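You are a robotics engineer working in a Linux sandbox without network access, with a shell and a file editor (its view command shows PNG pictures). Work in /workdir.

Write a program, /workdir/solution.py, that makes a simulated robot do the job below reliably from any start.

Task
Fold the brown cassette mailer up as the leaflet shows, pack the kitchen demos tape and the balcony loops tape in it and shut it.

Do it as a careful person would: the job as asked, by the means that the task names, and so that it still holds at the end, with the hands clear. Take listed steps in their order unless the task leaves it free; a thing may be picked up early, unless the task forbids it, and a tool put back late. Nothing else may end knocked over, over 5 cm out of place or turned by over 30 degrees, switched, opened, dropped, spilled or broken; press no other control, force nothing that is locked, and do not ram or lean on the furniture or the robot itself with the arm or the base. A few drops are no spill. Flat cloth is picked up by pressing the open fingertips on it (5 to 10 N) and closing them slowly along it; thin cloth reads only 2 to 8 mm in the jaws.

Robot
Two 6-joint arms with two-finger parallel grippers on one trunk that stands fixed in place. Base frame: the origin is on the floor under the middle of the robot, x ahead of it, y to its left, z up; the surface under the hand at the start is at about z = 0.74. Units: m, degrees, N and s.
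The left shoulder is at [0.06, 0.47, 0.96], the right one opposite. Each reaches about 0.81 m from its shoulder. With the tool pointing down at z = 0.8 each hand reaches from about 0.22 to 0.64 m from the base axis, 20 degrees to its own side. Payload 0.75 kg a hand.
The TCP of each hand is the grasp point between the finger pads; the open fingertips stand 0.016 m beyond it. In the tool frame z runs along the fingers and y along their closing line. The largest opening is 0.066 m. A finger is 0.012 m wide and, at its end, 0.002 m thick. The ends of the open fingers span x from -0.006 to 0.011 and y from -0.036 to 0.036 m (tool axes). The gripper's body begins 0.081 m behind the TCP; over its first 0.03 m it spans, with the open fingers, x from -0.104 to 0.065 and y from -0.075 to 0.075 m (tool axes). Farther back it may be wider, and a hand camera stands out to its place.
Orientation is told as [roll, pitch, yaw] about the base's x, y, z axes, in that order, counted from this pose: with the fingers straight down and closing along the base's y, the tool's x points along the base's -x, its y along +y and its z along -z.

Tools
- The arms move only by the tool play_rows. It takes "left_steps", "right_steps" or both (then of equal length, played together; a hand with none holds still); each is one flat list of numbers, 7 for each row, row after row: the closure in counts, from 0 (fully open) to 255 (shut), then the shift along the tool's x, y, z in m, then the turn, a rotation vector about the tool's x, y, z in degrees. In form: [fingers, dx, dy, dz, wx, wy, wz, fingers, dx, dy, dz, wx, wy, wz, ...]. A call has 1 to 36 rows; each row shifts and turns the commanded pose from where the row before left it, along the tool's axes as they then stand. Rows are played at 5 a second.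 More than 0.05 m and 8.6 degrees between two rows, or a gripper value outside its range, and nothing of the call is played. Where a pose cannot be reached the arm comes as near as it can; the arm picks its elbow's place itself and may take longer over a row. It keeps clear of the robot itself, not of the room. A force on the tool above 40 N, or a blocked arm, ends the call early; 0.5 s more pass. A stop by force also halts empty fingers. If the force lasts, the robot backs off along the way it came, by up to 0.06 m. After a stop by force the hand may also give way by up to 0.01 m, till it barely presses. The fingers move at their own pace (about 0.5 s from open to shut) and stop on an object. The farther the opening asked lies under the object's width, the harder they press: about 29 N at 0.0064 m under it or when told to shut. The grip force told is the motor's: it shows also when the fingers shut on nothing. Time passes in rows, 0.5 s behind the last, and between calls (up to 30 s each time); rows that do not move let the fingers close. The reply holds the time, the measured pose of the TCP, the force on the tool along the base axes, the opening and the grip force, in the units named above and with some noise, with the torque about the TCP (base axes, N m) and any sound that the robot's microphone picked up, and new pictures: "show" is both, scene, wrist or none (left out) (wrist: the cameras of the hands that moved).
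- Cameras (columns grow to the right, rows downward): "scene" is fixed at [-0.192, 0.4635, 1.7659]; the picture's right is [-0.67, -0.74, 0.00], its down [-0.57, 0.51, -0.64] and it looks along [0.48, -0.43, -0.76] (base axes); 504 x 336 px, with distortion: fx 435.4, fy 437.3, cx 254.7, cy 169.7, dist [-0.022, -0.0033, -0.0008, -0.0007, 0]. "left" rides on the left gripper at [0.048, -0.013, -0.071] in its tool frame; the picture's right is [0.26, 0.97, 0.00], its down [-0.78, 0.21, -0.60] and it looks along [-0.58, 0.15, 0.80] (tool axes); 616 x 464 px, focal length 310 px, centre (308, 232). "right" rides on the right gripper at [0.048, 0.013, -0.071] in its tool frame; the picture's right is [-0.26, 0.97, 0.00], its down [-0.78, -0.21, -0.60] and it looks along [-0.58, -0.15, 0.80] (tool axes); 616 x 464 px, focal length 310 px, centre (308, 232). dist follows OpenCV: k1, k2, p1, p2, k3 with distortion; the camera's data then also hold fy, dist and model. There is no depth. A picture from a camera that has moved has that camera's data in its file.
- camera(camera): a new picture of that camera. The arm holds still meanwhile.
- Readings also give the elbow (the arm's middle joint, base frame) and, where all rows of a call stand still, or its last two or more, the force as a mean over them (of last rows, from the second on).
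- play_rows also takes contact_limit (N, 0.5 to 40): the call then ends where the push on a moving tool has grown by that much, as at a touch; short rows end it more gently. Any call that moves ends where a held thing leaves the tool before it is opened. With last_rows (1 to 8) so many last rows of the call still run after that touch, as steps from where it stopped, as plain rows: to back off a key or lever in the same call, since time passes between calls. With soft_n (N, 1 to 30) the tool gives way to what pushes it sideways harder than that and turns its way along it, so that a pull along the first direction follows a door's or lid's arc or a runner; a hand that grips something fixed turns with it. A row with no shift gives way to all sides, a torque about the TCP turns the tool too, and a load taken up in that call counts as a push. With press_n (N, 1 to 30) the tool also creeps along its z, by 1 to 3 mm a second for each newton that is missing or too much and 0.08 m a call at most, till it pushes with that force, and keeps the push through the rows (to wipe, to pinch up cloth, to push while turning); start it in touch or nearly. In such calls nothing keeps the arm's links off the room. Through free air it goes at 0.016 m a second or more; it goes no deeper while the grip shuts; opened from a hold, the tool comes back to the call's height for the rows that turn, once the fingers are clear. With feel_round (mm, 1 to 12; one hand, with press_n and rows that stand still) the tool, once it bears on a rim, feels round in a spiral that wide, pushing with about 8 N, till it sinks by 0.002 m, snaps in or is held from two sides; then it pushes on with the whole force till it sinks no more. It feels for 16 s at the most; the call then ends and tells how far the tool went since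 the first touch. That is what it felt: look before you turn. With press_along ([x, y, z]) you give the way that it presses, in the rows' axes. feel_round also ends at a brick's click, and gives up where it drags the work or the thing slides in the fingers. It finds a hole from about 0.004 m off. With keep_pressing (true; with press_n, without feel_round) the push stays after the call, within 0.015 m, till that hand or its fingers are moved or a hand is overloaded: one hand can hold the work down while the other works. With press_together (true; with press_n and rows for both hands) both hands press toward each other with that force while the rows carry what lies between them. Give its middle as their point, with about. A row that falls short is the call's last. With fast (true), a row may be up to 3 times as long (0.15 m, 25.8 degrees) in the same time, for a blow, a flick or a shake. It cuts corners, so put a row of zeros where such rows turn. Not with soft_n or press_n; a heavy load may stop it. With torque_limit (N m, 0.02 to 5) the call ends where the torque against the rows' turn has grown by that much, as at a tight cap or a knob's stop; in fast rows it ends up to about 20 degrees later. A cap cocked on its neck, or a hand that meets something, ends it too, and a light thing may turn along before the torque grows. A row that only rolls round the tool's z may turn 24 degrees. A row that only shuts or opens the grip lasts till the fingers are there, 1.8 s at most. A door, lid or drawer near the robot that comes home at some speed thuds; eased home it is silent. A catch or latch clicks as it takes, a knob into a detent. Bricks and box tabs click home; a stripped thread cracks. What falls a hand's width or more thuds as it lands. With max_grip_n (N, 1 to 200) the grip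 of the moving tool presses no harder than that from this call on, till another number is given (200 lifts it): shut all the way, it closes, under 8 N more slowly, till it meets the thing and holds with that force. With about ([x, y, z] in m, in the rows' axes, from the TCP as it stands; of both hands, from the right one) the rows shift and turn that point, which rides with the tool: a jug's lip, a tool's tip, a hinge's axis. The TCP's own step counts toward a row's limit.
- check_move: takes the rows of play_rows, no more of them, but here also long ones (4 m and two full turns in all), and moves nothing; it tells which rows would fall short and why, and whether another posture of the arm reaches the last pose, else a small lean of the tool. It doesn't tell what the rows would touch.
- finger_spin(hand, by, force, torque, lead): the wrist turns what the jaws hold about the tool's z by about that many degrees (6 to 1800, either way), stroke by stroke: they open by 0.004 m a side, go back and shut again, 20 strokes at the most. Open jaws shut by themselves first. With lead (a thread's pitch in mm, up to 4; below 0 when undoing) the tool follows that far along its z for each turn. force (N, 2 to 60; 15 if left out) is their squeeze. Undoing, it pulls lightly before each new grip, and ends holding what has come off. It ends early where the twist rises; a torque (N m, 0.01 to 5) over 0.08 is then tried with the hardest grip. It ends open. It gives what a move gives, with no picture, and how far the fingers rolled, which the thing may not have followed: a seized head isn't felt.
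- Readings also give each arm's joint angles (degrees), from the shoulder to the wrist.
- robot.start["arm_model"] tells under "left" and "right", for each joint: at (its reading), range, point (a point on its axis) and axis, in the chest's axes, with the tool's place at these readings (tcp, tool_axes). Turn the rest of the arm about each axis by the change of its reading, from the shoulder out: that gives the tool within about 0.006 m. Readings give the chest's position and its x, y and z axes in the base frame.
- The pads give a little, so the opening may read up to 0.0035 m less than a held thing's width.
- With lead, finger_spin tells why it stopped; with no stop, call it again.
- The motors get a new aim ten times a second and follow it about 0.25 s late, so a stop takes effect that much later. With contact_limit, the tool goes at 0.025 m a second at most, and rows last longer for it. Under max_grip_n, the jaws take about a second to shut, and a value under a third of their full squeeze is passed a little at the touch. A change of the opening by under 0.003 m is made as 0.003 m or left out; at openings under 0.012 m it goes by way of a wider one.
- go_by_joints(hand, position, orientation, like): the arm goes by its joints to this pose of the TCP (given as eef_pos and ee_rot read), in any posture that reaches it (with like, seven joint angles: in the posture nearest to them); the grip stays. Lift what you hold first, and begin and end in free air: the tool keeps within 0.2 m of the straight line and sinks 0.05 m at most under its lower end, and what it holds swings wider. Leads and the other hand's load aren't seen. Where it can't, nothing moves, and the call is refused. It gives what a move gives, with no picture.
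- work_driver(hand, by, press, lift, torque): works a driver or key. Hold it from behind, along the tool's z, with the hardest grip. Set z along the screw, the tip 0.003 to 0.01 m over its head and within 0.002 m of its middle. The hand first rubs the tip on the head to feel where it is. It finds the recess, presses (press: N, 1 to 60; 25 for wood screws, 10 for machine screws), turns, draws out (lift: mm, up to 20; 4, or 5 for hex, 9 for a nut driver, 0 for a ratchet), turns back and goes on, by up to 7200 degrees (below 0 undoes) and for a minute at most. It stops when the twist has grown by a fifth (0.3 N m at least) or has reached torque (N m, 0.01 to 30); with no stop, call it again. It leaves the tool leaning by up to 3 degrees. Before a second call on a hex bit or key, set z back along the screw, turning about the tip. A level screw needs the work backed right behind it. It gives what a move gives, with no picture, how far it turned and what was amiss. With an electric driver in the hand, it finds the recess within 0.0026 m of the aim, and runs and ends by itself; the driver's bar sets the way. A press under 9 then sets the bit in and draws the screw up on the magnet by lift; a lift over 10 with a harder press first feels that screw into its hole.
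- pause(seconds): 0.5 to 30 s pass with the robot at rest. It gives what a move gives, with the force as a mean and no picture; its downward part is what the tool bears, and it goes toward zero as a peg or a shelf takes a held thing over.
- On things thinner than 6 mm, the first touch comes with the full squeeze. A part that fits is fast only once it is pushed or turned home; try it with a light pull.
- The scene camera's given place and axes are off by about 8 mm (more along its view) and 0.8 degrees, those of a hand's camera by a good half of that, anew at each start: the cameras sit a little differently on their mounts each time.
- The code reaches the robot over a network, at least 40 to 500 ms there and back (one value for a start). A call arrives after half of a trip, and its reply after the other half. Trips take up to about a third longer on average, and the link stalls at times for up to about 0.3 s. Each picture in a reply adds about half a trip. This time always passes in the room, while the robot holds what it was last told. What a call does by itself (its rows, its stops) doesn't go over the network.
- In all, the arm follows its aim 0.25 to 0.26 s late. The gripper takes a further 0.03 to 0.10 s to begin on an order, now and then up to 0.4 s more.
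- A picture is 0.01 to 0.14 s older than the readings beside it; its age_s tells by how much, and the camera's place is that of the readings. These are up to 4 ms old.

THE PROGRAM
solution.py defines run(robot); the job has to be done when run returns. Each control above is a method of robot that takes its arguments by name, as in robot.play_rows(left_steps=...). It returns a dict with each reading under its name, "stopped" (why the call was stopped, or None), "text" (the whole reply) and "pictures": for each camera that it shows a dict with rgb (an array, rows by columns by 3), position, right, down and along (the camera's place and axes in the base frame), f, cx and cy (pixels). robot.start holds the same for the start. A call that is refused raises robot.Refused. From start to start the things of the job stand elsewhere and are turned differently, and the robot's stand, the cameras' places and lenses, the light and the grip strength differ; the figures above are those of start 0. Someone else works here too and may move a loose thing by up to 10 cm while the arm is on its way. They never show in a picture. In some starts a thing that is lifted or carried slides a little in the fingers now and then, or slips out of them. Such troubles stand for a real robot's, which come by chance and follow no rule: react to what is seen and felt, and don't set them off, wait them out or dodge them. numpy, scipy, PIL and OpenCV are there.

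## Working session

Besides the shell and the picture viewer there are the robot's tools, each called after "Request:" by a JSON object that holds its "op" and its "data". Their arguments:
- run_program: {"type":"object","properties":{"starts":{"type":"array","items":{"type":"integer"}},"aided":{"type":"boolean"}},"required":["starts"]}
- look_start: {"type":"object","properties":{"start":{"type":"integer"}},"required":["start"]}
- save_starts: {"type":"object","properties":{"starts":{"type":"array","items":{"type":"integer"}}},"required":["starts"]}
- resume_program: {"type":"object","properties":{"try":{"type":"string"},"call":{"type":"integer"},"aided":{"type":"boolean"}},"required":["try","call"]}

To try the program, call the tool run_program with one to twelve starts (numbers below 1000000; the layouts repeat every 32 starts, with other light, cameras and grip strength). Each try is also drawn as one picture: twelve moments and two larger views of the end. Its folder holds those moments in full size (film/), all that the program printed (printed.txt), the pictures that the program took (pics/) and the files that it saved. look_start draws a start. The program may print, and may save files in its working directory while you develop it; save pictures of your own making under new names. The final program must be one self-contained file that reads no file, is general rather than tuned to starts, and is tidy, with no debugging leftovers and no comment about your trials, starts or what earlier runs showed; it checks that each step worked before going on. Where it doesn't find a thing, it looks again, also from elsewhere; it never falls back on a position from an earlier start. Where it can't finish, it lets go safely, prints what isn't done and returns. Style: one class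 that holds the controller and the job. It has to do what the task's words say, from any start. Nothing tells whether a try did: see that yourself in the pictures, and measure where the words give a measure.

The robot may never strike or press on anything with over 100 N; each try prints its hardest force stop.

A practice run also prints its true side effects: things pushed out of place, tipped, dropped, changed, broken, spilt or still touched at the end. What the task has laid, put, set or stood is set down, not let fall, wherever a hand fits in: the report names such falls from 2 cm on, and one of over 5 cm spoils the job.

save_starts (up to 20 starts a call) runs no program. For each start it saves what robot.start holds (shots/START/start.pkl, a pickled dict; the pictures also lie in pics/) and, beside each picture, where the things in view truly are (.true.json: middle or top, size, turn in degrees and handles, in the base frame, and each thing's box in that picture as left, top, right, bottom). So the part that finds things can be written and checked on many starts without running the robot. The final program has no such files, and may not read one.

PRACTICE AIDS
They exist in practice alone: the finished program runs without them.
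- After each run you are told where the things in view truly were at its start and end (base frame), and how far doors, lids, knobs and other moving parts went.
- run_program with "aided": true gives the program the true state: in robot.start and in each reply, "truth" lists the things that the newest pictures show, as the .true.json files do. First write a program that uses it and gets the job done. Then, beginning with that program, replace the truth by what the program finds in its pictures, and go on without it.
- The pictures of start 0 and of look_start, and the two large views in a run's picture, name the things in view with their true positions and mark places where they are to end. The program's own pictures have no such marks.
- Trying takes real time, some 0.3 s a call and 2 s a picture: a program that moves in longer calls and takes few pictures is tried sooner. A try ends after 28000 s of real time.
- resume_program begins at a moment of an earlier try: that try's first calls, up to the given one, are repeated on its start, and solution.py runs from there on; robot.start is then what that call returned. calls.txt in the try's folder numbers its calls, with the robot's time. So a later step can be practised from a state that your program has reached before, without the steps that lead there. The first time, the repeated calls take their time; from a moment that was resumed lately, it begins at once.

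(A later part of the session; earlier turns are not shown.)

```bash
cd /workdir; cat dev/lib2.py
```

```text
import numpy as np, cv2, pickle, json
from scipy.spatial.transform import Rotation as Rot
np.set_printoptions(precision=2,suppress=True,linewidth=200)
R0=np.diag([-1.,1,-1])
def rpy(r,p,y): return Rot.from_euler('xyz',[r,p,y],degrees=True).as_matrix()@R0
def mk(p,R=np.eye(3)):
    T=np.eye(4);T[:3,:3]=R;T[:3,3]=p;return T
inv=np.linalg.inv
def rv(v): return cv2.Rodrigues(np.asarray(v,float))[0]
def vr(R): return Rot.from_matrix(R).as_rotvec()
def Rx(a): return rv([np.radians(a),0,0])
def Ry(a): return rv([0,np.radians(a),0])
def Rz(a): return rv([0,0,np.radians(a)])
LIM=np.radians([[-175,175],[-104,70],[2,178],[-175,175],[-105,126],[-175,175]])
class Arm:
    def __init__(s,h):
        s.h=h;s.sg=1 if h=='left' else -1
        y=.47*s.sg
        s.P=np.array([[.06,y,.912],[.06,y,.96],[.1196,y,1.26],[.1196,y,1.46],[.1196,y,1.56],[.1196,y,1.6647]])
        s.A=np.array([[0,0,-s.sg],[0,1,0],[0,1,0],[0,0,-s.sg],[0,1,0],[0,0,-s.sg]],float)
        s.T0=mk([.1196,y,1.7598]);s.bias=np.zeros(6);s.fric=np.zeros(6);s.dq=np.zeros(6);s.dir=np.zeros(6);s.tool=np.eye(4);s.fix=np.eye(4);s.push=np.zeros(6)
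    def true(s,q): return s.fix@s.fk(q+s.dq)@s.tool@TIP
    def solve(s,T,q):
        q=s.ik(inv(s.fix)@T@inv(s.tool@TIP),q+s.dq);return None if q is None else q-s.dq
    def chain(s,q):
        T=np.eye(4);out=[]
        for p,a,x in zip(s.P,s.A,q):
            R=rv(a*x);T=T@mk(p-R@p,R);out.append(T)
        return out
    def fk(s,q): return s.chain(q)[-1]@s.T0
    def jac(s,q):
        c=s.chain(q);t=(c[-1]@s.T0)[:3,3];J=np.zeros((6,6))
        for j in range(6):
            a=c[j][:3,:3]@s.A[j];p=c[j][:3,:3]@s.P[j]+c[j][:3,3];J[:3,j]=np.cross(a,t-p);J[3:,j]=a
        return J
    def ik(s,T,near):
        w=T[:3,3]-.1998*T[:3,2]-s.P[1];az=np.arctan2(w[1],w[0]);r=np.hypot(w[0],w[1]);d=np.linalg.norm(w)
        l1=np.hypot(.0596,.3);b=np.arctan2(.0596,.3);l2=.3
        c=(d*d-l1*l1-l2*l2)/(2*l1*l2)
        if abs(c)>1: return None
        e=np.arccos(c);q2=np.arctan2(r,w[2])-np.arctan2(l2*np.sin(e),l1+l2*c)-b;q3=e+b
        M=(rv([0,0,az])@rv([0,q2+q3,0])).T@T[:3,:3]
        best=None
        for sg in(1,-1):
            q5=np.arctan2(sg*np.hypot(M[0,2],M[1,2]),M[2,2]);q4=np.arctan2(sg*M[1,2],sg*M[0,2]);q6=np.arctan2(sg*M[2,1],-sg*M[2,0])
            q=np.array([-s.sg*az,q2,q3,-s.sg*q4,q5,-s.sg*q6])
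            q[[3,5]]=near[[3,5]]+(q[[3,5]]-near[[3,5]]+np.pi)%(2*np.pi)-np.pi
            if best is None or abs(q-near).sum()<abs(best-near).sum(): best=q
        return best
    def grav(s,q):
        c=s.chain(q);pts=[c[1]@np.r_[s.P[2],1],c[3]@np.r_[s.P[4],1],c[5]@np.r_[s.T0[:3,3]-[0,0,.1],1]]
        out=[]
        for j in range(6):
            ax=c[j][:3,:3]@s.A[j];p=(c[j]@np.r_[s.P[j],1])[:3]
            out.append(sum(m*np.cross(x[:3]-p,[0,0,-9.8])@ax for m,x,k in zip((.7,.7,.9),pts,(1,2,5)) if j<=k))
        return np.array(out)
    def offset(s,q,d):
        g=s.grav(q)
        t=s.jac(q).T@s.push;k=np.ones(6);k[1:3]=.3+.7*np.clip(abs(1-t[1:3]/g[1:3]),0,1)
        return np.radians(-SAG*g+k*d*(FR+FRG*abs(g))+GIVE*t)+s.bias+d*s.fric
    def margin(s,q): return -99 if q is None else np.degrees(np.minimum(q-LIM[:,0],LIM[:,1]-q).min())
def lerp(A,B,t): return mk(A[:3,3]+t*(B[:3,3]-A[:3,3]),A[:3,:3]@rv(t*vr(A[:3,:3].T@B[:3,:3])))

SAG=np.array([0,.16,.07,.5,.1,0]);FR=np.array([.14,.6,.4,.08,.22,.2]);FRG=np.array([0,.04,0,0,0,0])
GIVE=np.array([.43,.2,.2,.6,.3,1.]);TIP=mk([.0036,0,.016])
def cnt(w): return float(np.clip(255*(1-w/.066),0,255))
KEYS={'clock','stopped','text','pictures','truth','chest position','chest axes'}|{h+'_'+k for h in('left','right') for k in('eef_pos','ee_rot','wrist_force','moment','width','grasp_force','joint angles','elbow')}
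class C:
    def __init__(s,robot):
        s.r=robot; s.o=robot.start; s.arm={h:Arm(h) for h in('left','right')}
        s.cmd={h:s.meas(h) for h in s.arm}; s.g={'left':0,'right':0}; s.log=[];s.n=0;s.ang={};s.ang0={};s.B=np.eye(4)
        for h,a in s.arm.items(): a.qd=s.q(h)
    def meas(s,h): return mk(s.o[h+'_eef_pos'],rpy(*s.o[h+'_ee_rot']))
    def q(s,h): return s.arm[h].ik(s.meas(h),np.radians(np.delete(s.o[h+'_joint angles'],2)))
    def tip(s,h): return inv(s.B)@s.arm[h].true(s.q(h))
    def goal(s,h): return inv(s.B)@s.arm[h].true(s.arm[h].qd)
    def sync(s,h,T=None):
        if T is None: T=s.meas(h)
        e=Rot.from_matrix(T[:3,:3]@R0).as_euler('xyz',degrees=True)
        s.n+=1;s.o=s.r.go_by_joints(hand=h,position=[float(x) for x in T[:3,3]],orientation=[float(x) for x in e],like=s.o[h+'_joint angles']);s.cmd[h]=T
        s.arm[h].qd=s.q(h);s.rec()
    def jump(s,h,T,flip=False):
        a=s.arm[h];c=[]
        for q4 in(-2,0,2):
            for q5 in(-1,1):
                q=a.solve(s.B@T,np.array([0,.5,2,q4,q5,0]))
                if q is None: raise RuntimeError('far')
                q[[3,5]]=(q[[3,5]]+np.pi)%(2*np.pi)-np.pi
                if (q[4]<0)==flip: c.append(q)
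        s.joints(h,c[0])
    def joints(s,h,q):
        a=s.arm[h];a.dir=np.sign(q-a.qd);a.qd=q;T=a.fk(q+a.offset(q,a.dir))
        e=Rot.from_matrix(T[:3,:3]@R0).as_euler('xyz',degrees=True)
        s.n+=1;s.o=s.r.go_by_joints(hand=h,position=[float(x) for x in T[:3,3]],orientation=[float(x) for x in e],like=[float(x) for x in np.insert(np.degrees(q),2,0)]);s.cmd[h]=T;s.rec()
    def rec(s,tag=''):
        s.log.append(dict(tag=tag,n=s.n,B=s.B,ang=dict(s.ang),cams={h:a.true(s.q(h))@inv(TIP)@inv(a.CT) for h,a in s.arm.items() if hasattr(a,'CT')},tips={h:a.true(s.q(h)) for h,a in s.arm.items()},o=s.o,cmd=dict(s.cmd),qd={h:a.qd for h,a in s.arm.items()}))
    def play(s,paths,show='none',**kw):
        """paths: hand -> list of (tip pose in the box frame, grip)"""
        rows={}
        for h,path in paths.items():
            a=s.arm[h];out=[];T=s.cmd[h]
            for N,g in path:
                q=a.solve(s.B@N,a.qd)
                if a.margin(q)<0: raise RuntimeError(f'{h} cannot reach {N[:3,3]} {q}')
                a.dir=np.clip(a.dir+(q-a.qd)/np.radians(.08),-1,1);a.qd=q
                out.append(a.fk(q+a.offset(q,a.dir)))
            rows[h]=[T]+out;s.cmd[h]=out[-1];s.g[h]=g
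        steps={h+'_steps':[] for h in paths};src=[]
        for i in range(len(out)):
            D=[inv(v[i])@v[i+1] for v in rows.values()];k=int(max(max(np.linalg.norm(d[:3,3])/.045,np.degrees(np.linalg.norm(vr(d[:3,:3])))/8.3) for d in D))+1
            for h,v in rows.items():
                for j in range(k):
                    d=inv(lerp(v[i],v[i+1],j/k))@lerp(v[i],v[i+1],(j+1)/k);steps[h+'_steps'].append([paths[h][i][1],*d[:3,3],*np.degrees(vr(d[:3,:3]))])
            src+=[i]*k
        rows=steps;out=src
        n=len(out)
        for i in range(0,n,36):
            s.n+=1;s.o=s.r.play_rows(show=show if i+36>=n else 'none',**{k:[float(x) for r in v[i:i+36] for x in r] for k,v in rows.items()},**kw)
            for k in s.o:
                if k not in KEYS and 'joints allow' not in k and 'mean force' not in k and 'so far' not in k: print('NOTE',s.n,k,s.o[k])
            if any('out of reach' in k for k in s.o): raise RuntimeError('clipped')
            if s.o['stopped']:
                keep={h:[(s.goal(h),s.g[h])]*len(next(iter(paths.values()))) for h in s.arm if h not in paths}
                for h,a in s.arm.items():
                    s.cmd[h]=s.meas(h)
                    if h in paths: a.qd=s.q(h)
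                if 'left the tool' in s.o['stopped']:
                    import re;k=i+int(re.search(r'in row (\d+)',s.o['text']).group(1))
                    return s.play({h:p[src[min(k,n-1)]:] for h,p in {**paths,**keep}.items()},show,**kw)
                break
        s.rec()
    def line(s,A,Bs,v=.025,w=6,n=None):
        out=[]
        for B in Bs:
            D=inv(A)@B;k=n or max(1,int(np.ceil(np.linalg.norm(D[:3,3])/v)),int(np.ceil(np.degrees(np.linalg.norm(vr(D[:3,:3])))/w)))
            out+=[lerp(A,B,(i+1)/k) for i in range(k)];A=B
        return out
    def go(s,show='none',v=0.025,w=6,hold=0,g={},kw={},ang={},**t):
        s.ang0=dict(s.ang);s.ang={**s.ang,**ang}
        P={h:s.line(s.goal(h),T if isinstance(T,list) else [T],v,w) for h,T in t.items()};n=max(map(len,P.values()))+hold
        s.play({h:[(p[min(i,len(p)-1)],g.get(h,s.g[h])) for i in range(n)] for h,p in P.items()},show,**kw)
    def press(s,h,F,side=0):
        a=s.arm[h];T=a.true(a.qd);F=np.array([0,0,-F]) if np.isscalar(F) else s.B[:3,:3]@F
        a.push=np.r_[F,np.cross(T[:3,:3]@[.0036,side*.034,.016],F)]
    def settle(s,*hs,tol=.001,n=4):
        for it in range(n):
            todo={}
            for h in hs:
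                a=s.arm[h];G=s.goal(h);e=a.qd-s.q(h)
                if np.linalg.norm((G-s.tip(h))[:3,3])>tol:
                    same=np.sign(e)*a.dir>.9
                    a.bias+=np.where(same,.8,.4)*e
                    a.dir=np.where(abs(e)>np.radians(.1),np.sign(e),a.dir)
                    todo[h]=[(G,s.g[h])]*2
            if not todo: break
            s.play(todo)
    def show(s,h,tag=''):
        T=s.tip(h);G=s.goal(h)
        print(tag,h[0],'tip',(T[:3,3]*1000).round(1),'e',((T-G)[:3,3]*1000).round(1),np.degrees(vr(T[:3,:3]@G[:3,:3].T)).round(1),'F',s.o[h+'_wrist_force'],'w',s.o[h+'_width'],s.o[h+'_grasp_force'])
    def truth(s,tag=''):
        out=[]
        for t in s.o.get('truth',[]):
            if t['name']=='brown cassette mailer': out.insert(0,f"{t['centre']} {t['yaw']+90} {t['tilt']}")
            elif 'now' in t and abs(t['now'])>1: out.append(f"{''.join(w[0] for w in t['name'].split()[3:])}={t['now']:.0f}")
        print(s.n,tag,'T',' '.join(out))
    def mark(s,name):
        print('MARK',name,s.n);pickle.dump({k:v for k,v in s.__dict__.items() if k not in('r','o','log','arm')}|dict(arm={h:a.__dict__ for h,a in s.arm.items()}),open(name+'.pkl','wb'))
    def load(s,f):
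        d=pickle.load(open('/workdir/runs/'+f+'.pkl','rb'))
        for h,a in d.pop('arm').items(): s.arm[h].__dict__.update(a)
        s.__dict__.update(d)
    def preset(s,st):
        cal=pickle.load(open('/workdir/dev/cal2.pkl','rb'))[st];s.B=cal['B']
        for h,a in s.arm.items(): a.__dict__.update(cal[h])
    def pic(s,cam='scene',tag=''):
        s.n+=1;o=s.r.camera(camera=cam);s.o={**s.o,**o};s.rec(tag);s.truth(tag)
    def save(s): pickle.dump(s.log,open('log.pkl','wb'))
def P(x,y,z,yaw=0,tx=0,ty=0):
    """tip pose; mm; the hand leans toward +x by tx and toward +y by ty degrees"""
    return mk(np.array([x,y,z])/1000,rv(np.radians([-ty,tx,0]))@Rz(yaw)@R0)
def fing(T,w,side):
    """pose of the hand whose finger's inner tip edge (side +-1) is at T"""
    return T@mk([0,-side*(w/2+.001),0])
def low(T,w,z):
    """shift T up or down so that the lowest fingertip corner is at z mm"""
    m=T[2,3]-abs(T[2,0])*.00485-abs(T[2,1])*(w/2+.001)
    return mk([0,0,z/1000-m])@T
def up(T,d): return mk([0,0,d/1000])@T
def sind(a): return np.sin(np.radians(a))
def cosd(a): return np.cos(np.radians(a))
MOCK=False
def G(panel,ang,x,y,psi,flip=1,dz=0):
    z=np.array([cosd(psi),sind(psi),0]);yy=np.array([0,0,flip*1.])
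    return frames(ang)[panel]@mk(np.array([x,y,1.5+dz])/1000,np.c_[np.cross(yy,z),yy,z])
NAMES={'front wall':'front','back wall':'back','lid':'lid','tuck flap':'flap',**{f'{s} {n}':k+s[0].upper() for s in('left','right') for n,k in(('front ear','fear'),('back ear','bear'),('outer wall','outer'),('wall top','top'),('inner wall','inner'),('lid wing','wing'))}}
def see(c,cam='scene',tag=''):
    if MOCK: return
    c.pic(cam,tag)
    for t in c.o.get('truth',[]):
        n=t['name'][22:]
        if t['name']=='brown cassette mailer': c.B=mk([*t['centre'][:2],.74],Rz(t['yaw']+90))
        elif n in NAMES: c.ang[NAMES[n]]=t['now']
def pinch(c,h,edge,out,yaw,S,N,L,rest,top,name,tilt=-1.7,leave=True):
    """edge: point on the free edge when flat (mm); out: unit direction from the hinge to it; L: panel length"""
    out=np.array([*out,0.]);d=64-L*cosd(rest);A=np.array([*edge,0.])-out*(L+d);ax=np.cross(out,[0,0,1]);side=-np.sign(P(0,0,0,yaw)[:3,1]@out)
    def Lp(a,z,w=.066): return fing(mk((A+[0,0,z])/1000,rv(np.radians(a)*ax)@Rz(yaw)@R0),w,side)
    def zs():
        if MOCK: return
        w=c.o[h+'_width'];T=c.tip(h);print('A',(T@[0,side*(w/2+.001),0,1])[:3]*1000,'B',(T@[0,-side*(w/2+.001),0,1])[:3]*1000,c.o[h+'_wrist_force'],w,c.o[h+'_grasp_force'])
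    if np.linalg.norm((c.goal(h)-Lp(tilt,6))[:3,3])>.05: c.go(**{h:Lp(tilt,60)},g={h:0})
    c.go(**{h:Lp(tilt,6)},hold=1);c.settle(h)
    c.go(**{h:Lp(tilt,2.5)},v=.002)
    c.press(h,N,side);c.go(**{h:c.goal(h)},hold=1)
    lift=L*sind(rest)
    def aw(t):
        x,z=d+L*cosd(t),L*sind(t);r=np.hypot(x,z);return np.degrees(np.arctan2(z,x)-np.arcsin(.6*lift/r)),r/1000
    a1,w1=aw(top)
    c.go(**{h:c.goal(h)},g={h:cnt(w1-.004)},hold=2,kw=dict(max_grip_n=S));zs()
    c.go(**{h:[Lp(a,2.5,.064+(w1-.064)*(a/a1)**2) for a in np.linspace(2,a1,int(a1/4)+1)]},ang={name:top},hold=1);zs()
    c.press(h,0);r=max(rest,.6*(top-14))
    c.go(**{h:Lp(a1,5,w1)})
    c.go(**{h:Lp(a1,5,.066)@mk([0,-side*.002,0])},g={h:0},hold=1,kw=dict(max_grip_n=200),ang={name:r})
    c.go(**{h:c.goal(h)@mk([0,0,-.03])})
def drag(c,h,x,y,yaw,B1,N=14):
    B0=c.B;D=lambda z:P(x,y,z,yaw)
    c.go(**{h:D(50)},g={h:0});c.go(**{h:D(6)},hold=1);c.settle(h);c.go(**{h:D(2.5)},v=.002);c.press(h,N);c.go(**{h:D(2.5)},hold=1)
    c.go(**{h:inv(B0)@B1@D(2.5)},v=.006,w=2,hold=1);c.show(h);c.press(h,0);c.B=B1;c.go(**{h:[D(8),D(60)]})
def fromlog(c,run,n,g={}):
    l=[l for l in pickle.load(open(f'/workdir/runs/{run}/log.pkl','rb')) if l['n']==n][-1]
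    c.n=n;c.B=l['B'];c.ang=l['ang'];c.cmd=l['cmd'];c.g.update(g)
    for h,a in c.arm.items(): a.qd=l['qd'][h]
```

```bash
cd /workdir; cat dev/geo2.py
```

```text
def _panels():
    out={'base':(None,0,0,[(-52.5,-83.3),(52.5,-83.3),(52.5,83.3),(-52.5,83.3)]),
     'front':('base',(-52.5,0),(0,1),[(-52.5,80),(-110,80),(-110,10.5),(-104,8.5),(-100,0),(-104,-8.5),(-110,-10.5),(-110,-80),(-52.5,-80)]),
     'back':('base',(52.5,0),(0,-1),[(52.5,-80),(110.5,-80),(110.5,80),(52.5,80)]),
     'lid':('back',(110.5,0),(0,-1),[(110.5,-72),(212,-72),(212,72),(110.5,72)])}
    half=[(212,67.5),(244,67),(254,64),(260.5,56.7),(263.3,47)]
    out['flap']=('lid',(212,0),(0,-1),[(x,-y) for x,y in half]+half[::-1])
    ear=[(55.5,80),(108.5,80),(106.5,103),(92.5,126.8),(58.5,126.8),(55.5,122)]
    for n,s in(('L',1),('R',-1)):
        def add(name,parent,y,poly): out[name+n]=(parent,(0,s*y),(s,0),[(a,s*b) for a,b in poly])
        add('fear','front',80,[(-a,b) for a,b in ear]);add('bear','back',80,ear)
        add('outer','base',83.3,[(-54,83.3),(54,83.3),(54,141.2),(-54,141.2)])
        add('top','outer'+n,141.2,[(-49.5,141.2),(49.5,141.2),(49.5,148.1),(-49.5,148.1)])
        add('inner','top'+n,148.1,[(-49.5,148.1),(49.5,148.1),(47,203),(-47,203)])
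        add('wing','lid',72,[(112.5,72),(204,72),(188.3,120),(157,120),(139.3,109.8),(125.3,97.5),(115.5,84)])
    return out
PANELS=_panels()
def frames(ang):
    F={'base':np.eye(4)}
    for n,(par,pt,ax,poly) in PANELS.items():
        if par:
            p=np.array([*pt,1.5])/1000;R=rv(np.radians(ang.get(n,0))*np.array([*ax,0.]));F[n]=F[par]@mk(p-R@p,R)
    return F
SG={'left':1,'right':-1};SUF={'left':'L','right':'R'}
def HOLD(h,y,lean,fl,front=88): return G('front',dict(front=front),-76,SG[h]*y,-SG[h]*lean,fl*SG[h])
def rolled(h,a):
    """box tipped toward hand h's side"""
    p=np.array([0,SG[h]*.0833,0]);R=Rx(-SG[h]*a);return mk(p-R@p,R)
def earpath(h,wall,wa,es,out,fore,yaw,r=28,l=37,gap=5):
    s=SG[h];n=('fear' if wall=='front' else 'bear')+SUF[h];R=P(0,0,0,s*yaw,-fore,s*out)[:3,:3];res=[]
    for e in es:
        p=frames({wall:wa,n:e})[n]@np.array([(52.5+r)*(1 if wall=='back' else -1),s*(80+l),-gap,1000])/1000;res.append((mk(p[:3],R),{n:e}))
    return res
CHAIN=np.array([[0,0,0],[20,7,6],[45,11,9],[70,17,13],[90,28,20],[90,50,40],[90,62,55],[90,72,66],[90,82,78],[90,90,90]])
def flapang(h,t): return {k+SUF[h]:np.interp(t,CHAIN.sum(1),CHAIN[:,i]) for i,k in enumerate(('outer','top','inner'))}
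def flappose(h,t,x,out,w,fore=0,yaw=0,l=184,gap=1):
    """the finger nearer the box's middle bears on the inner wall's underside"""
    s=SG[h];ang=flapang(h,t);p=frames(ang)['inner'+SUF[h]]@np.array([x,s*l,-gap,1000])/1000
    return fing(mk(p[:3],P(0,0,0,180+s*yaw,-fore,s*out)[:3,:3]),w/1000,s),ang
def BB(x,y,yaw=0): return mk([x,y,.74],Rz(yaw))
def back(T,d): return T@mk([0,0,-d/1000])
def swing(c,h,T,g=None,flip=False,speed=7):
    """joint-space move"""
    a=c.arm[h];a.bias=np.zeros(6);q=a.solve(c.B@T,np.array([0,.5,2,0,1,0.]))
    if q[4]<0: q[3]+=np.pi;q[4]*=-1;q[5]+=np.pi
    q[[3,5]]=(q[[3,5]]+np.pi)%(2*np.pi)-np.pi
    if a.qd[4]<0: return c.joints(h,q)
    n=1
    while True:
        Ts=[inv(c.B)@a.true(a.qd+(q-a.qd)*t) for t in np.linspace(0,1,n+1)];D=[inv(A)@B for A,B in zip(Ts,Ts[1:])]
        if max(max(np.linalg.norm(d[:3,3])/.035,np.degrees(np.linalg.norm(vr(d[:3,:3])))/speed) for d in D)<=1 and np.degrees(abs(q-a.qd)).max()/n<12: break
        n+=1
    c.ang0=dict(c.ang);c.play({h:[(T,c.g[h] if g is None else g) for T in Ts[1:]]})
def wait(c,t):
    while t>0 and not MOCK: c.n+=1;c.r.pause(seconds=min(t,30));t-=30
def carry(c,h,B1,lift=4):
    T0=c.goal(h);T=inv(c.B)@B1@T0
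    if MOCK: c.B=B1;c.arm[h].qd=c.arm[h].solve(B1@T0,c.arm[h].qd);return
    c.go(**{h:[up(T0,lift),up(T,lift),T]},v=.012,w=3,hold=1);c.B=B1
def wallgrip(wall):
    n,x,psi,es={'back':('bearL',76,239,[54,37,-5,-22]),'front':('fearL',-76,-43,[56,35,0,-20])}[wall]
    def E(th,e=None,dz=0):
        a={wall:th,n:np.interp(th,[0,45,90,130],es) if e is None else e};return G(n,a,x,106,psi,-1,dz),a
    return n,E
def liftear(c,wall):
    n,E=wallgrip(wall);x=76 if wall=='back' else -76;h='left'
    pinch(c,h,(x,126.8),(0,1),0,6,25,46.8,0,34,n);see(c)
    if MOCK: c.ang[n]=12
    pinch(c,h,(x,126.8),(0,1),0,7,25,46.8,c.ang[n],60,n);see(c)
def foldwall(c,wall):
    n,E=wallgrip(wall);h='left';T0,a0=E(0);T=T0.copy();T[:3,3]=E(0,c.ang[n],2)[0][:3,3];A=back(T,35)
    c.go(left=up(c.goal(h),100))
    if wall=='back': c.jump(h,up(A,130),True)
    else: swing(c,h,up(A,80))
    c.go(left=A,g={h:cnt(.028)},hold=1);c.settle(h);c.go(left=T,v=.008,hold=1);c.show(h)
    c.go(left=[lerp(T,T0,t) for t in(.01,.2,.5,1)],g={h:255},hold=1,ang=a0);c.show(h)
    for tt in((5,20,45),(60,75,90),(110,120,132)): c.go(left=[E(t)[0] for t in tt],w=4,ang=E(tt[-1])[1])
    c.show(h);c.truth()
def endwall(c,wall,B1):
    n,E=wallgrip(wall);h='left';wait(c,60)
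    c.go(left=[E(110)[0],E(90)[0],E(82,0)[0]],w=5,ang=E(82,0)[1]);carry(c,h,B1)
    c.go(left=c.goal(h),g={h:cnt(.024)},hold=2,ang={n:0});c.go(left=[back(c.goal(h),15),up(back(c.goal(h),30),50)]);see(c)
OT={'left':'right','right':'left'}
def park(c,h,g=None):
    s=SG[h];swing(c,h,inv(c.B)@P(330,s*350,1000,0),g)
def hold(c,H,gy,lean,fl):
    c.grip=(gy,lean,fl);T=HOLD(H,*c.grip,c.ang['front']);swing(c,H,up(back(T,60),40),cnt(.03));c.go(**{H:back(T,45)},hold=1);c.settle(H)
    c.go(**{H:T},v=.012,hold=1);c.go(**{H:T},g={H:255},hold=2);c.go(**{H:HOLD(H,*c.grip)},w=3,ang=dict(front=88));c.press(H,8);c.go(**{H:c.goal(H)},hold=1);c.show(H,'hold');c.truth()
def unhold(c,H,a=80):
    c.press(H,0);T=HOLD(H,*c.grip,a);c.go(**{H:T},w=3,ang=dict(front=a));c.go(**{H:T},g={H:cnt(.025)},hold=2);c.go(**{H:[back(T,50),up(back(T,70),80)]})
def ear(c,h,wall):
    n=('fear' if wall=='front' else 'bear')+SUF[h];wa=c.ang[wall]
    o0,o1={'fearR':((22,6,-52),(44,-2,-100)),'fearL':((35,-10,30),(41,8,0)),'bearR':((24,30,-55),(33,25,-16)),'bearL':((48,0,-70),(43,22,-5))}[n]
    def E(e,gap=5):
        k=np.clip(e/142,0,1);return earpath(h,wall,wa,[e],*(np.array(o0)*(1-k)+np.array(o1)*k),r=32,gap=gap)[0][0]
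    T=E(0,22);swing(c,h,up(back(T,70),30),255);c.go(**{h:[back(T,50),T]},v=.015,hold=1)
    for es in((0,15,30,50,70),(90,110,125,142)): c.go(**{h:[E(e) for e in es]},v=.008,ang={n:es[-1]})
    c.go(**{h:c.goal(h)},hold=1);c.show(h);c.truth(n);wait(c,60)
    c.go(**{h:[E(e) for e in(125,105,85,70)]},v=.008,ang={n:80});c.go(**{h:[back(E(65),40),up(back(E(65),80),40)]});c.truth(n)
def track(c,v=.008,w=4,hold=0,ang={},kw={},**keys):
    """keys: hand -> list of (pose, opening mm); played together"""
    c.ang0=dict(c.ang);c.ang={**c.ang,**ang};out={h:[] for h in keys};cur={h:(c.goal(h),66*(1-c.g[h]/255)) for h in keys}
    for step in zip(*keys.values()):
        n=max(len(c.line(cur[h][0],[T],v,w)) for h,(T,_) in zip(keys,step))
        for h,(T,o) in zip(keys,step):
            A,o0=cur[h];out[h]+=[(lerp(A,T,(i+1)/n),cnt((o0+(o-o0)*(i+1)/n)/1000)) for i in range(n)];cur[h]=(T,o)
    c.play({h:p+p[-1:]*hold for h,p in out.items()},**kw)
CHAIN=np.array([[0,0,0],[30,7,6],[55,11,9],[78,18,13],[90,32,16],[90,68,22],[90,85,32],[90,90,48],[90,90,70],[90,90,90]])
FL={'right':(25,-6,48,25,13,-3,7,52,0),'left':(15,-12,30,15,10,-10,-3,50,0)}
def flapW(h,t,w,tilt=0,extra=0,par=None):
    roll,fx,o0,o1,o2,f0,f1,y0,y1=par or FL[h]
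    k=np.interp(t,[0,75,138,207],[0,.3,.7,1]);out=np.interp(t,[0,75,138,180,207,240,270],[o0,o1,o2,o2,10,3,0])+tilt
    d=np.clip(112-out-t,0,90);l=203-np.interp(t,[80,138,180,228,270],[26,18,13,7,1])*cosd(d);gap=1+26*sind(d)+3*min(1,d/10)+extra
    return flappose(h,t,fx,out,w,f0+k*(f1-f0),y0+k*(y1-y0),l,gap)[0]
def flap(c,h,B1):
    H=OT[h];roll=FL[h][0];TH=HOLD(H,*c.grip);sf=SUF[h];W=lambda *a,**k:flapW(h,*a,**k)
    park(c,h,255);c.press(H,0);B0=c.B;D=inv(B0)@B1;Y=mk([0,0,0],D[:3,:3])
    c.go(**{H:[lerp(np.eye(4),Y,k)@rolled(H,roll*k)@TH for k in(.25,.5,.75,1)]+[Y@up(rolled(H,roll)@TH,2),D@up(rolled(H,roll)@TH,2),D@rolled(H,roll)@TH]},v=.01,w=3);c.B=B1;c.truth('rolled')
    T=rolled(H,roll)@W(0,0,roll,6);A=mk([0,SG[h]*.04,.018])@T
    if MOCK: c.B=B1@rolled(H,roll);X=inv(rolled(H,roll))
    else: X=np.eye(4)
    swing(c,h,X@up(A,60));c.go(**{h:[X@A,X@T]},v=.015,hold=1);c.B=B1;c.truth('under')
    c.press(H,10);ks=np.linspace(0,1,7)
    track(c,**{H:[(rolled(H,roll*(1-k))@TH,0) for k in ks],h:[(rolled(H,roll*(1-k))@W(75*k,0,roll*(1-k)),0) for k in ks]},ang=flapang(h,75));c.truth('75');c.show(H);c.show(h)
    track(c,**{h:[(W(t,0),0) for t in(95,115,138,160)]},v=.006,hold=2,ang=flapang(h,160));c.show(h);c.pic();wait(c,20)
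    track(c,**{h:[(W(t,0),0) for t in(138,115,95,75,55)]},v=.01,ang=flapang(h,80));c.go(**{h:up(back(c.goal(h),40),40)});c.pic()
def pressW(H,tf,tb,out=50,yaw=90,r=44.5,l=39):
    s=SG[H];F=frames({'front':tf,'back':tb,'fear'+SUF[H]:82,'bear'+SUF[H]:80})
    a,b=[(F[n+SUF[H]]@np.array([k*(52.5+r),s*(80+l),1.5,1000]))[:3]/1000 for n,k in(('fear',-1),('bear',1))]
    return mk((a+b)/2,P(0,0,0,s*yaw,0,s*out)[:3,:3])@mk([.0084,0,.010]),1000*(b[0]-a[0])-12
def earpress(c,H):
    tf,tb=c.ang['front'],c.ang['back'];T,w=pressW(H,tf,tb)
    swing(c,H,up(back(T,40),50),cnt(w/1000));c.go(**{H:up(T,10)},hold=1);c.settle(H);c.pic(H)
    c.go(**{H:T},v=.004);c.press(H,8);c.go(**{H:T},hold=1,kw=dict(max_grip_n=10));c.show(H);c.truth('on')
    track(c,**{H:[pressW(H,tf+k*(91-tf),tb+k*(91-tb)) for k in np.linspace(0,1,7)[1:]]},hold=3,ang=dict(front=90,back=90));c.show(H);c.pic(H);c.pic()
def roll(c,h,enter=True):
    W=lambda *a,**k:flapW(h,*a,**k);sf=SUF[h];s=SG[h]
    if enter: c.go(**{h:[back(W(60,0,0,10),40),W(60,0,0,10)]},v=.015)
    for seq in(((75,0),(95,0),(115,20),(138,50)),((160,60),(180,63)),((195,63),(207,60)),((218,52),(228,44))):
        if seq[0][0]==195 and not enter: letgo(c,OT[h])
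        track(c,**{h:[(W(t,w),w) for t,w in seq]},v=.005,hold=1,ang=flapang(h,seq[-1][0]));c.show(h);c.pic()
    def F(w,z):
        T=W(270,10);T[1,3]=s*(84.8-w/2)/1000;T[2,3]=z/1000;return T
    c.press(h,10,s);track(c,**{h:[(F(42,12),42),(F(40,3.5),40)]},v=.003,hold=2);c.show(h);c.pic()
    c.press(h,0);track(c,**{h:[(F(w,4),w) for w in(39,34,29,24,20,16,12,8,4)]+[(F(6,4),0)]},hold=3,ang=flapang(h,270));c.show(h);c.truth('squeezed');c.mark('s'+sf)
    c.go(**{h:F(10,4)},g={h:cnt(.016)},hold=2);c.go(**{h:F(10,18)});c.go(**{h:F(10,18)},g={h:255},hold=6,kw=dict(max_grip_n=11))
    c.press(h,26);c.go(**{h:F(10,4)},v=.003,hold=3);c.show(h);c.truth('slid');c.press(h,0);c.go(**{h:F(10,4)},g={h:cnt(.022)},hold=3,kw=dict(max_grip_n=200));c.go(**{h:F(10,90)})
def SIDE(h,x=-5,z=38,fore=35): return P(x,SG[h]*80,z,0,-fore)
def unpress(c,H):
    c.press(H,0);T=c.goal(H);c.go(**{H:[up(T,15),up(back(T,50),50)]},kw=dict(max_grip_n=200))
def seat(c,h):
    s=SG[h];T=P(-15,s*77.5,62,90*s,-10);A=mk([-.04,s*.05,.04]);c.go(**{h:A@c.goal(h)},g={h:255});swing(c,h,A@T);c.go(**{h:up(T,8)},hold=1);c.settle(h)
    c.go(**{h:T},v=.003);c.press(h,24);c.go(**{h:T},hold=3);c.show(h);c.pic();c.press(h,0);c.go(**{h:[up(T,15),A@T]});c.pic()
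def holdside(c,H,**k):
    T=SIDE(H,**k);c.go(**{H:mk([-.04,SG[H]*.1,.08])@c.goal(H)});swing(c,H,mk([-.02,SG[H]*.1,.08])@T,cnt(.035));c.go(**{H:up(T,35)},hold=1);c.settle(H);c.go(**{H:T},v=.012);c.go(**{H:T},g={H:255},hold=2);c.show(H);c.side=T
def flap2(c,h,B1):
    H=OT[h];roll=15;TH=c.side;W=lambda *a,**k:flapW(h,*a,**k);t0=c.ang['outer'+SUF[h]]
    D=inv(c.B)@B1;c.go(**{H:[rolled(H,roll*k)@TH for k in(.5,1)]+[up(rolled(H,roll)@TH,2),D@up(rolled(H,roll)@TH,2),D@rolled(H,roll)@TH]},v=.01,w=3);c.B=B1;c.truth('rolled')
    T=rolled(H,roll)@W(t0,0,roll+t0,6);A=mk([0,SG[h]*.04,.018])@T
    swing(c,h,up(A,60),255);c.go(**{h:[A,T]},v=.015,hold=1);c.truth('under')
    c.press(H,8);ks=np.linspace(0,1,7)
    track(c,**{H:[(rolled(H,roll*(1-k))@TH,0) for k in ks],h:[(rolled(H,roll*(1-k))@W(t0+(75-t0)*k,0,(roll+t0)*(1-k)),0) for k in ks]},ang=flapang(h,75));c.truth('75');c.show(H);c.show(h)
def letgo(c,H):
    c.press(H,0);T=c.goal(H);c.go(**{H:T},g={H:cnt(.03)},hold=1);c.go(**{H:[back(T,45),mk([0,SG[H]*.07,.02])@back(T,45)]})
def tapepose(c,name):
    if MOCK: return {'kitchen':mk([.395,-.265,.784],Rz(-7)),'balcony':mk([.386,-.344,.784],Rz(-7))}[name]
    t=[t for t in c.r.start['truth']+c.o['truth']+TAPES if t['name'].startswith(name)][0];return mk(t['centre'],Rz(t['yaw']+90))
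TAPES=[dict(name='kitchen',centre=[.395,-.265,.784],yaw=-97),dict(name='balcony',centre=[.386,-.344,.784],yaw=-97)]
def tape(c,name,floor,psi=18,yaw=0):
    h='right';K=inv(c.B)@tapepose(c,name);g=P(0,0,35-13,yaw,-psi);T=K@g
    swing(c,h,up(T,80),cnt(.04));c.go(right=up(T,25),hold=1);c.settle(h);c.go(right=T,v=.01);c.go(right=T,g={h:255},hold=2);c.show(h);c.held=inv(g)
    def L(a,z=0):
        """tape leaning at a degrees on its far long edge"""
        return mk([.036,0,(floor+z)/1000],Ry(a-90)@Rz(90))@mk([0,-.0085,.035])
    c.go(right=up(T,85),v=.015);c.show(h);swing(c,h,mk([-.05,-.24,.11])@L(58)@g,speed=5);c.go(right=[mk([-.04,-.1,.09])@L(55)@g,mk([-.02,0,.075])@L(53)@g,L(52,45)@g,L(50,8)@g],v=.015,hold=1);c.settle(h);c.pic(h)
    c.go(right=L(49,-1)@g,v=.003,hold=1);c.held=None;c.show(h);c.pic()
    def F(a,el,d,w):
        T=L(el)@g;E=np.array([36-70*cosd(a)+d*cosd(el),0,floor+70*sind(a)-d*sind(el)])+w/2*np.array([sind(el),0,cosd(el)]);T[:3,3]=E/1000;return T,w
    track(c,right=[F(49,49,13,17),F(49,50,13,26)],hold=1)
    track(c,right=[F(42,60,11,26),F(35,70,9,24),F(30,78,7,24)],v=.004,hold=1);c.pic();c.pic(h)
    track(c,right=[F(28,79,0,24),F(28,78,-8,24)],v=.003,hold=1);c.go(right=[back(c.goal(h),60),mk([-.05,-.02,.03])@back(c.goal(h),80)]);c.pic(h);c.pic();c.go(right=mk([0,-.18,0])@c.goal(h))
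    if not MOCK: print([(t['centre'],t['yaw'],t['tilt']) for t in c.o['truth'] if t['name'].startswith(name)])
```

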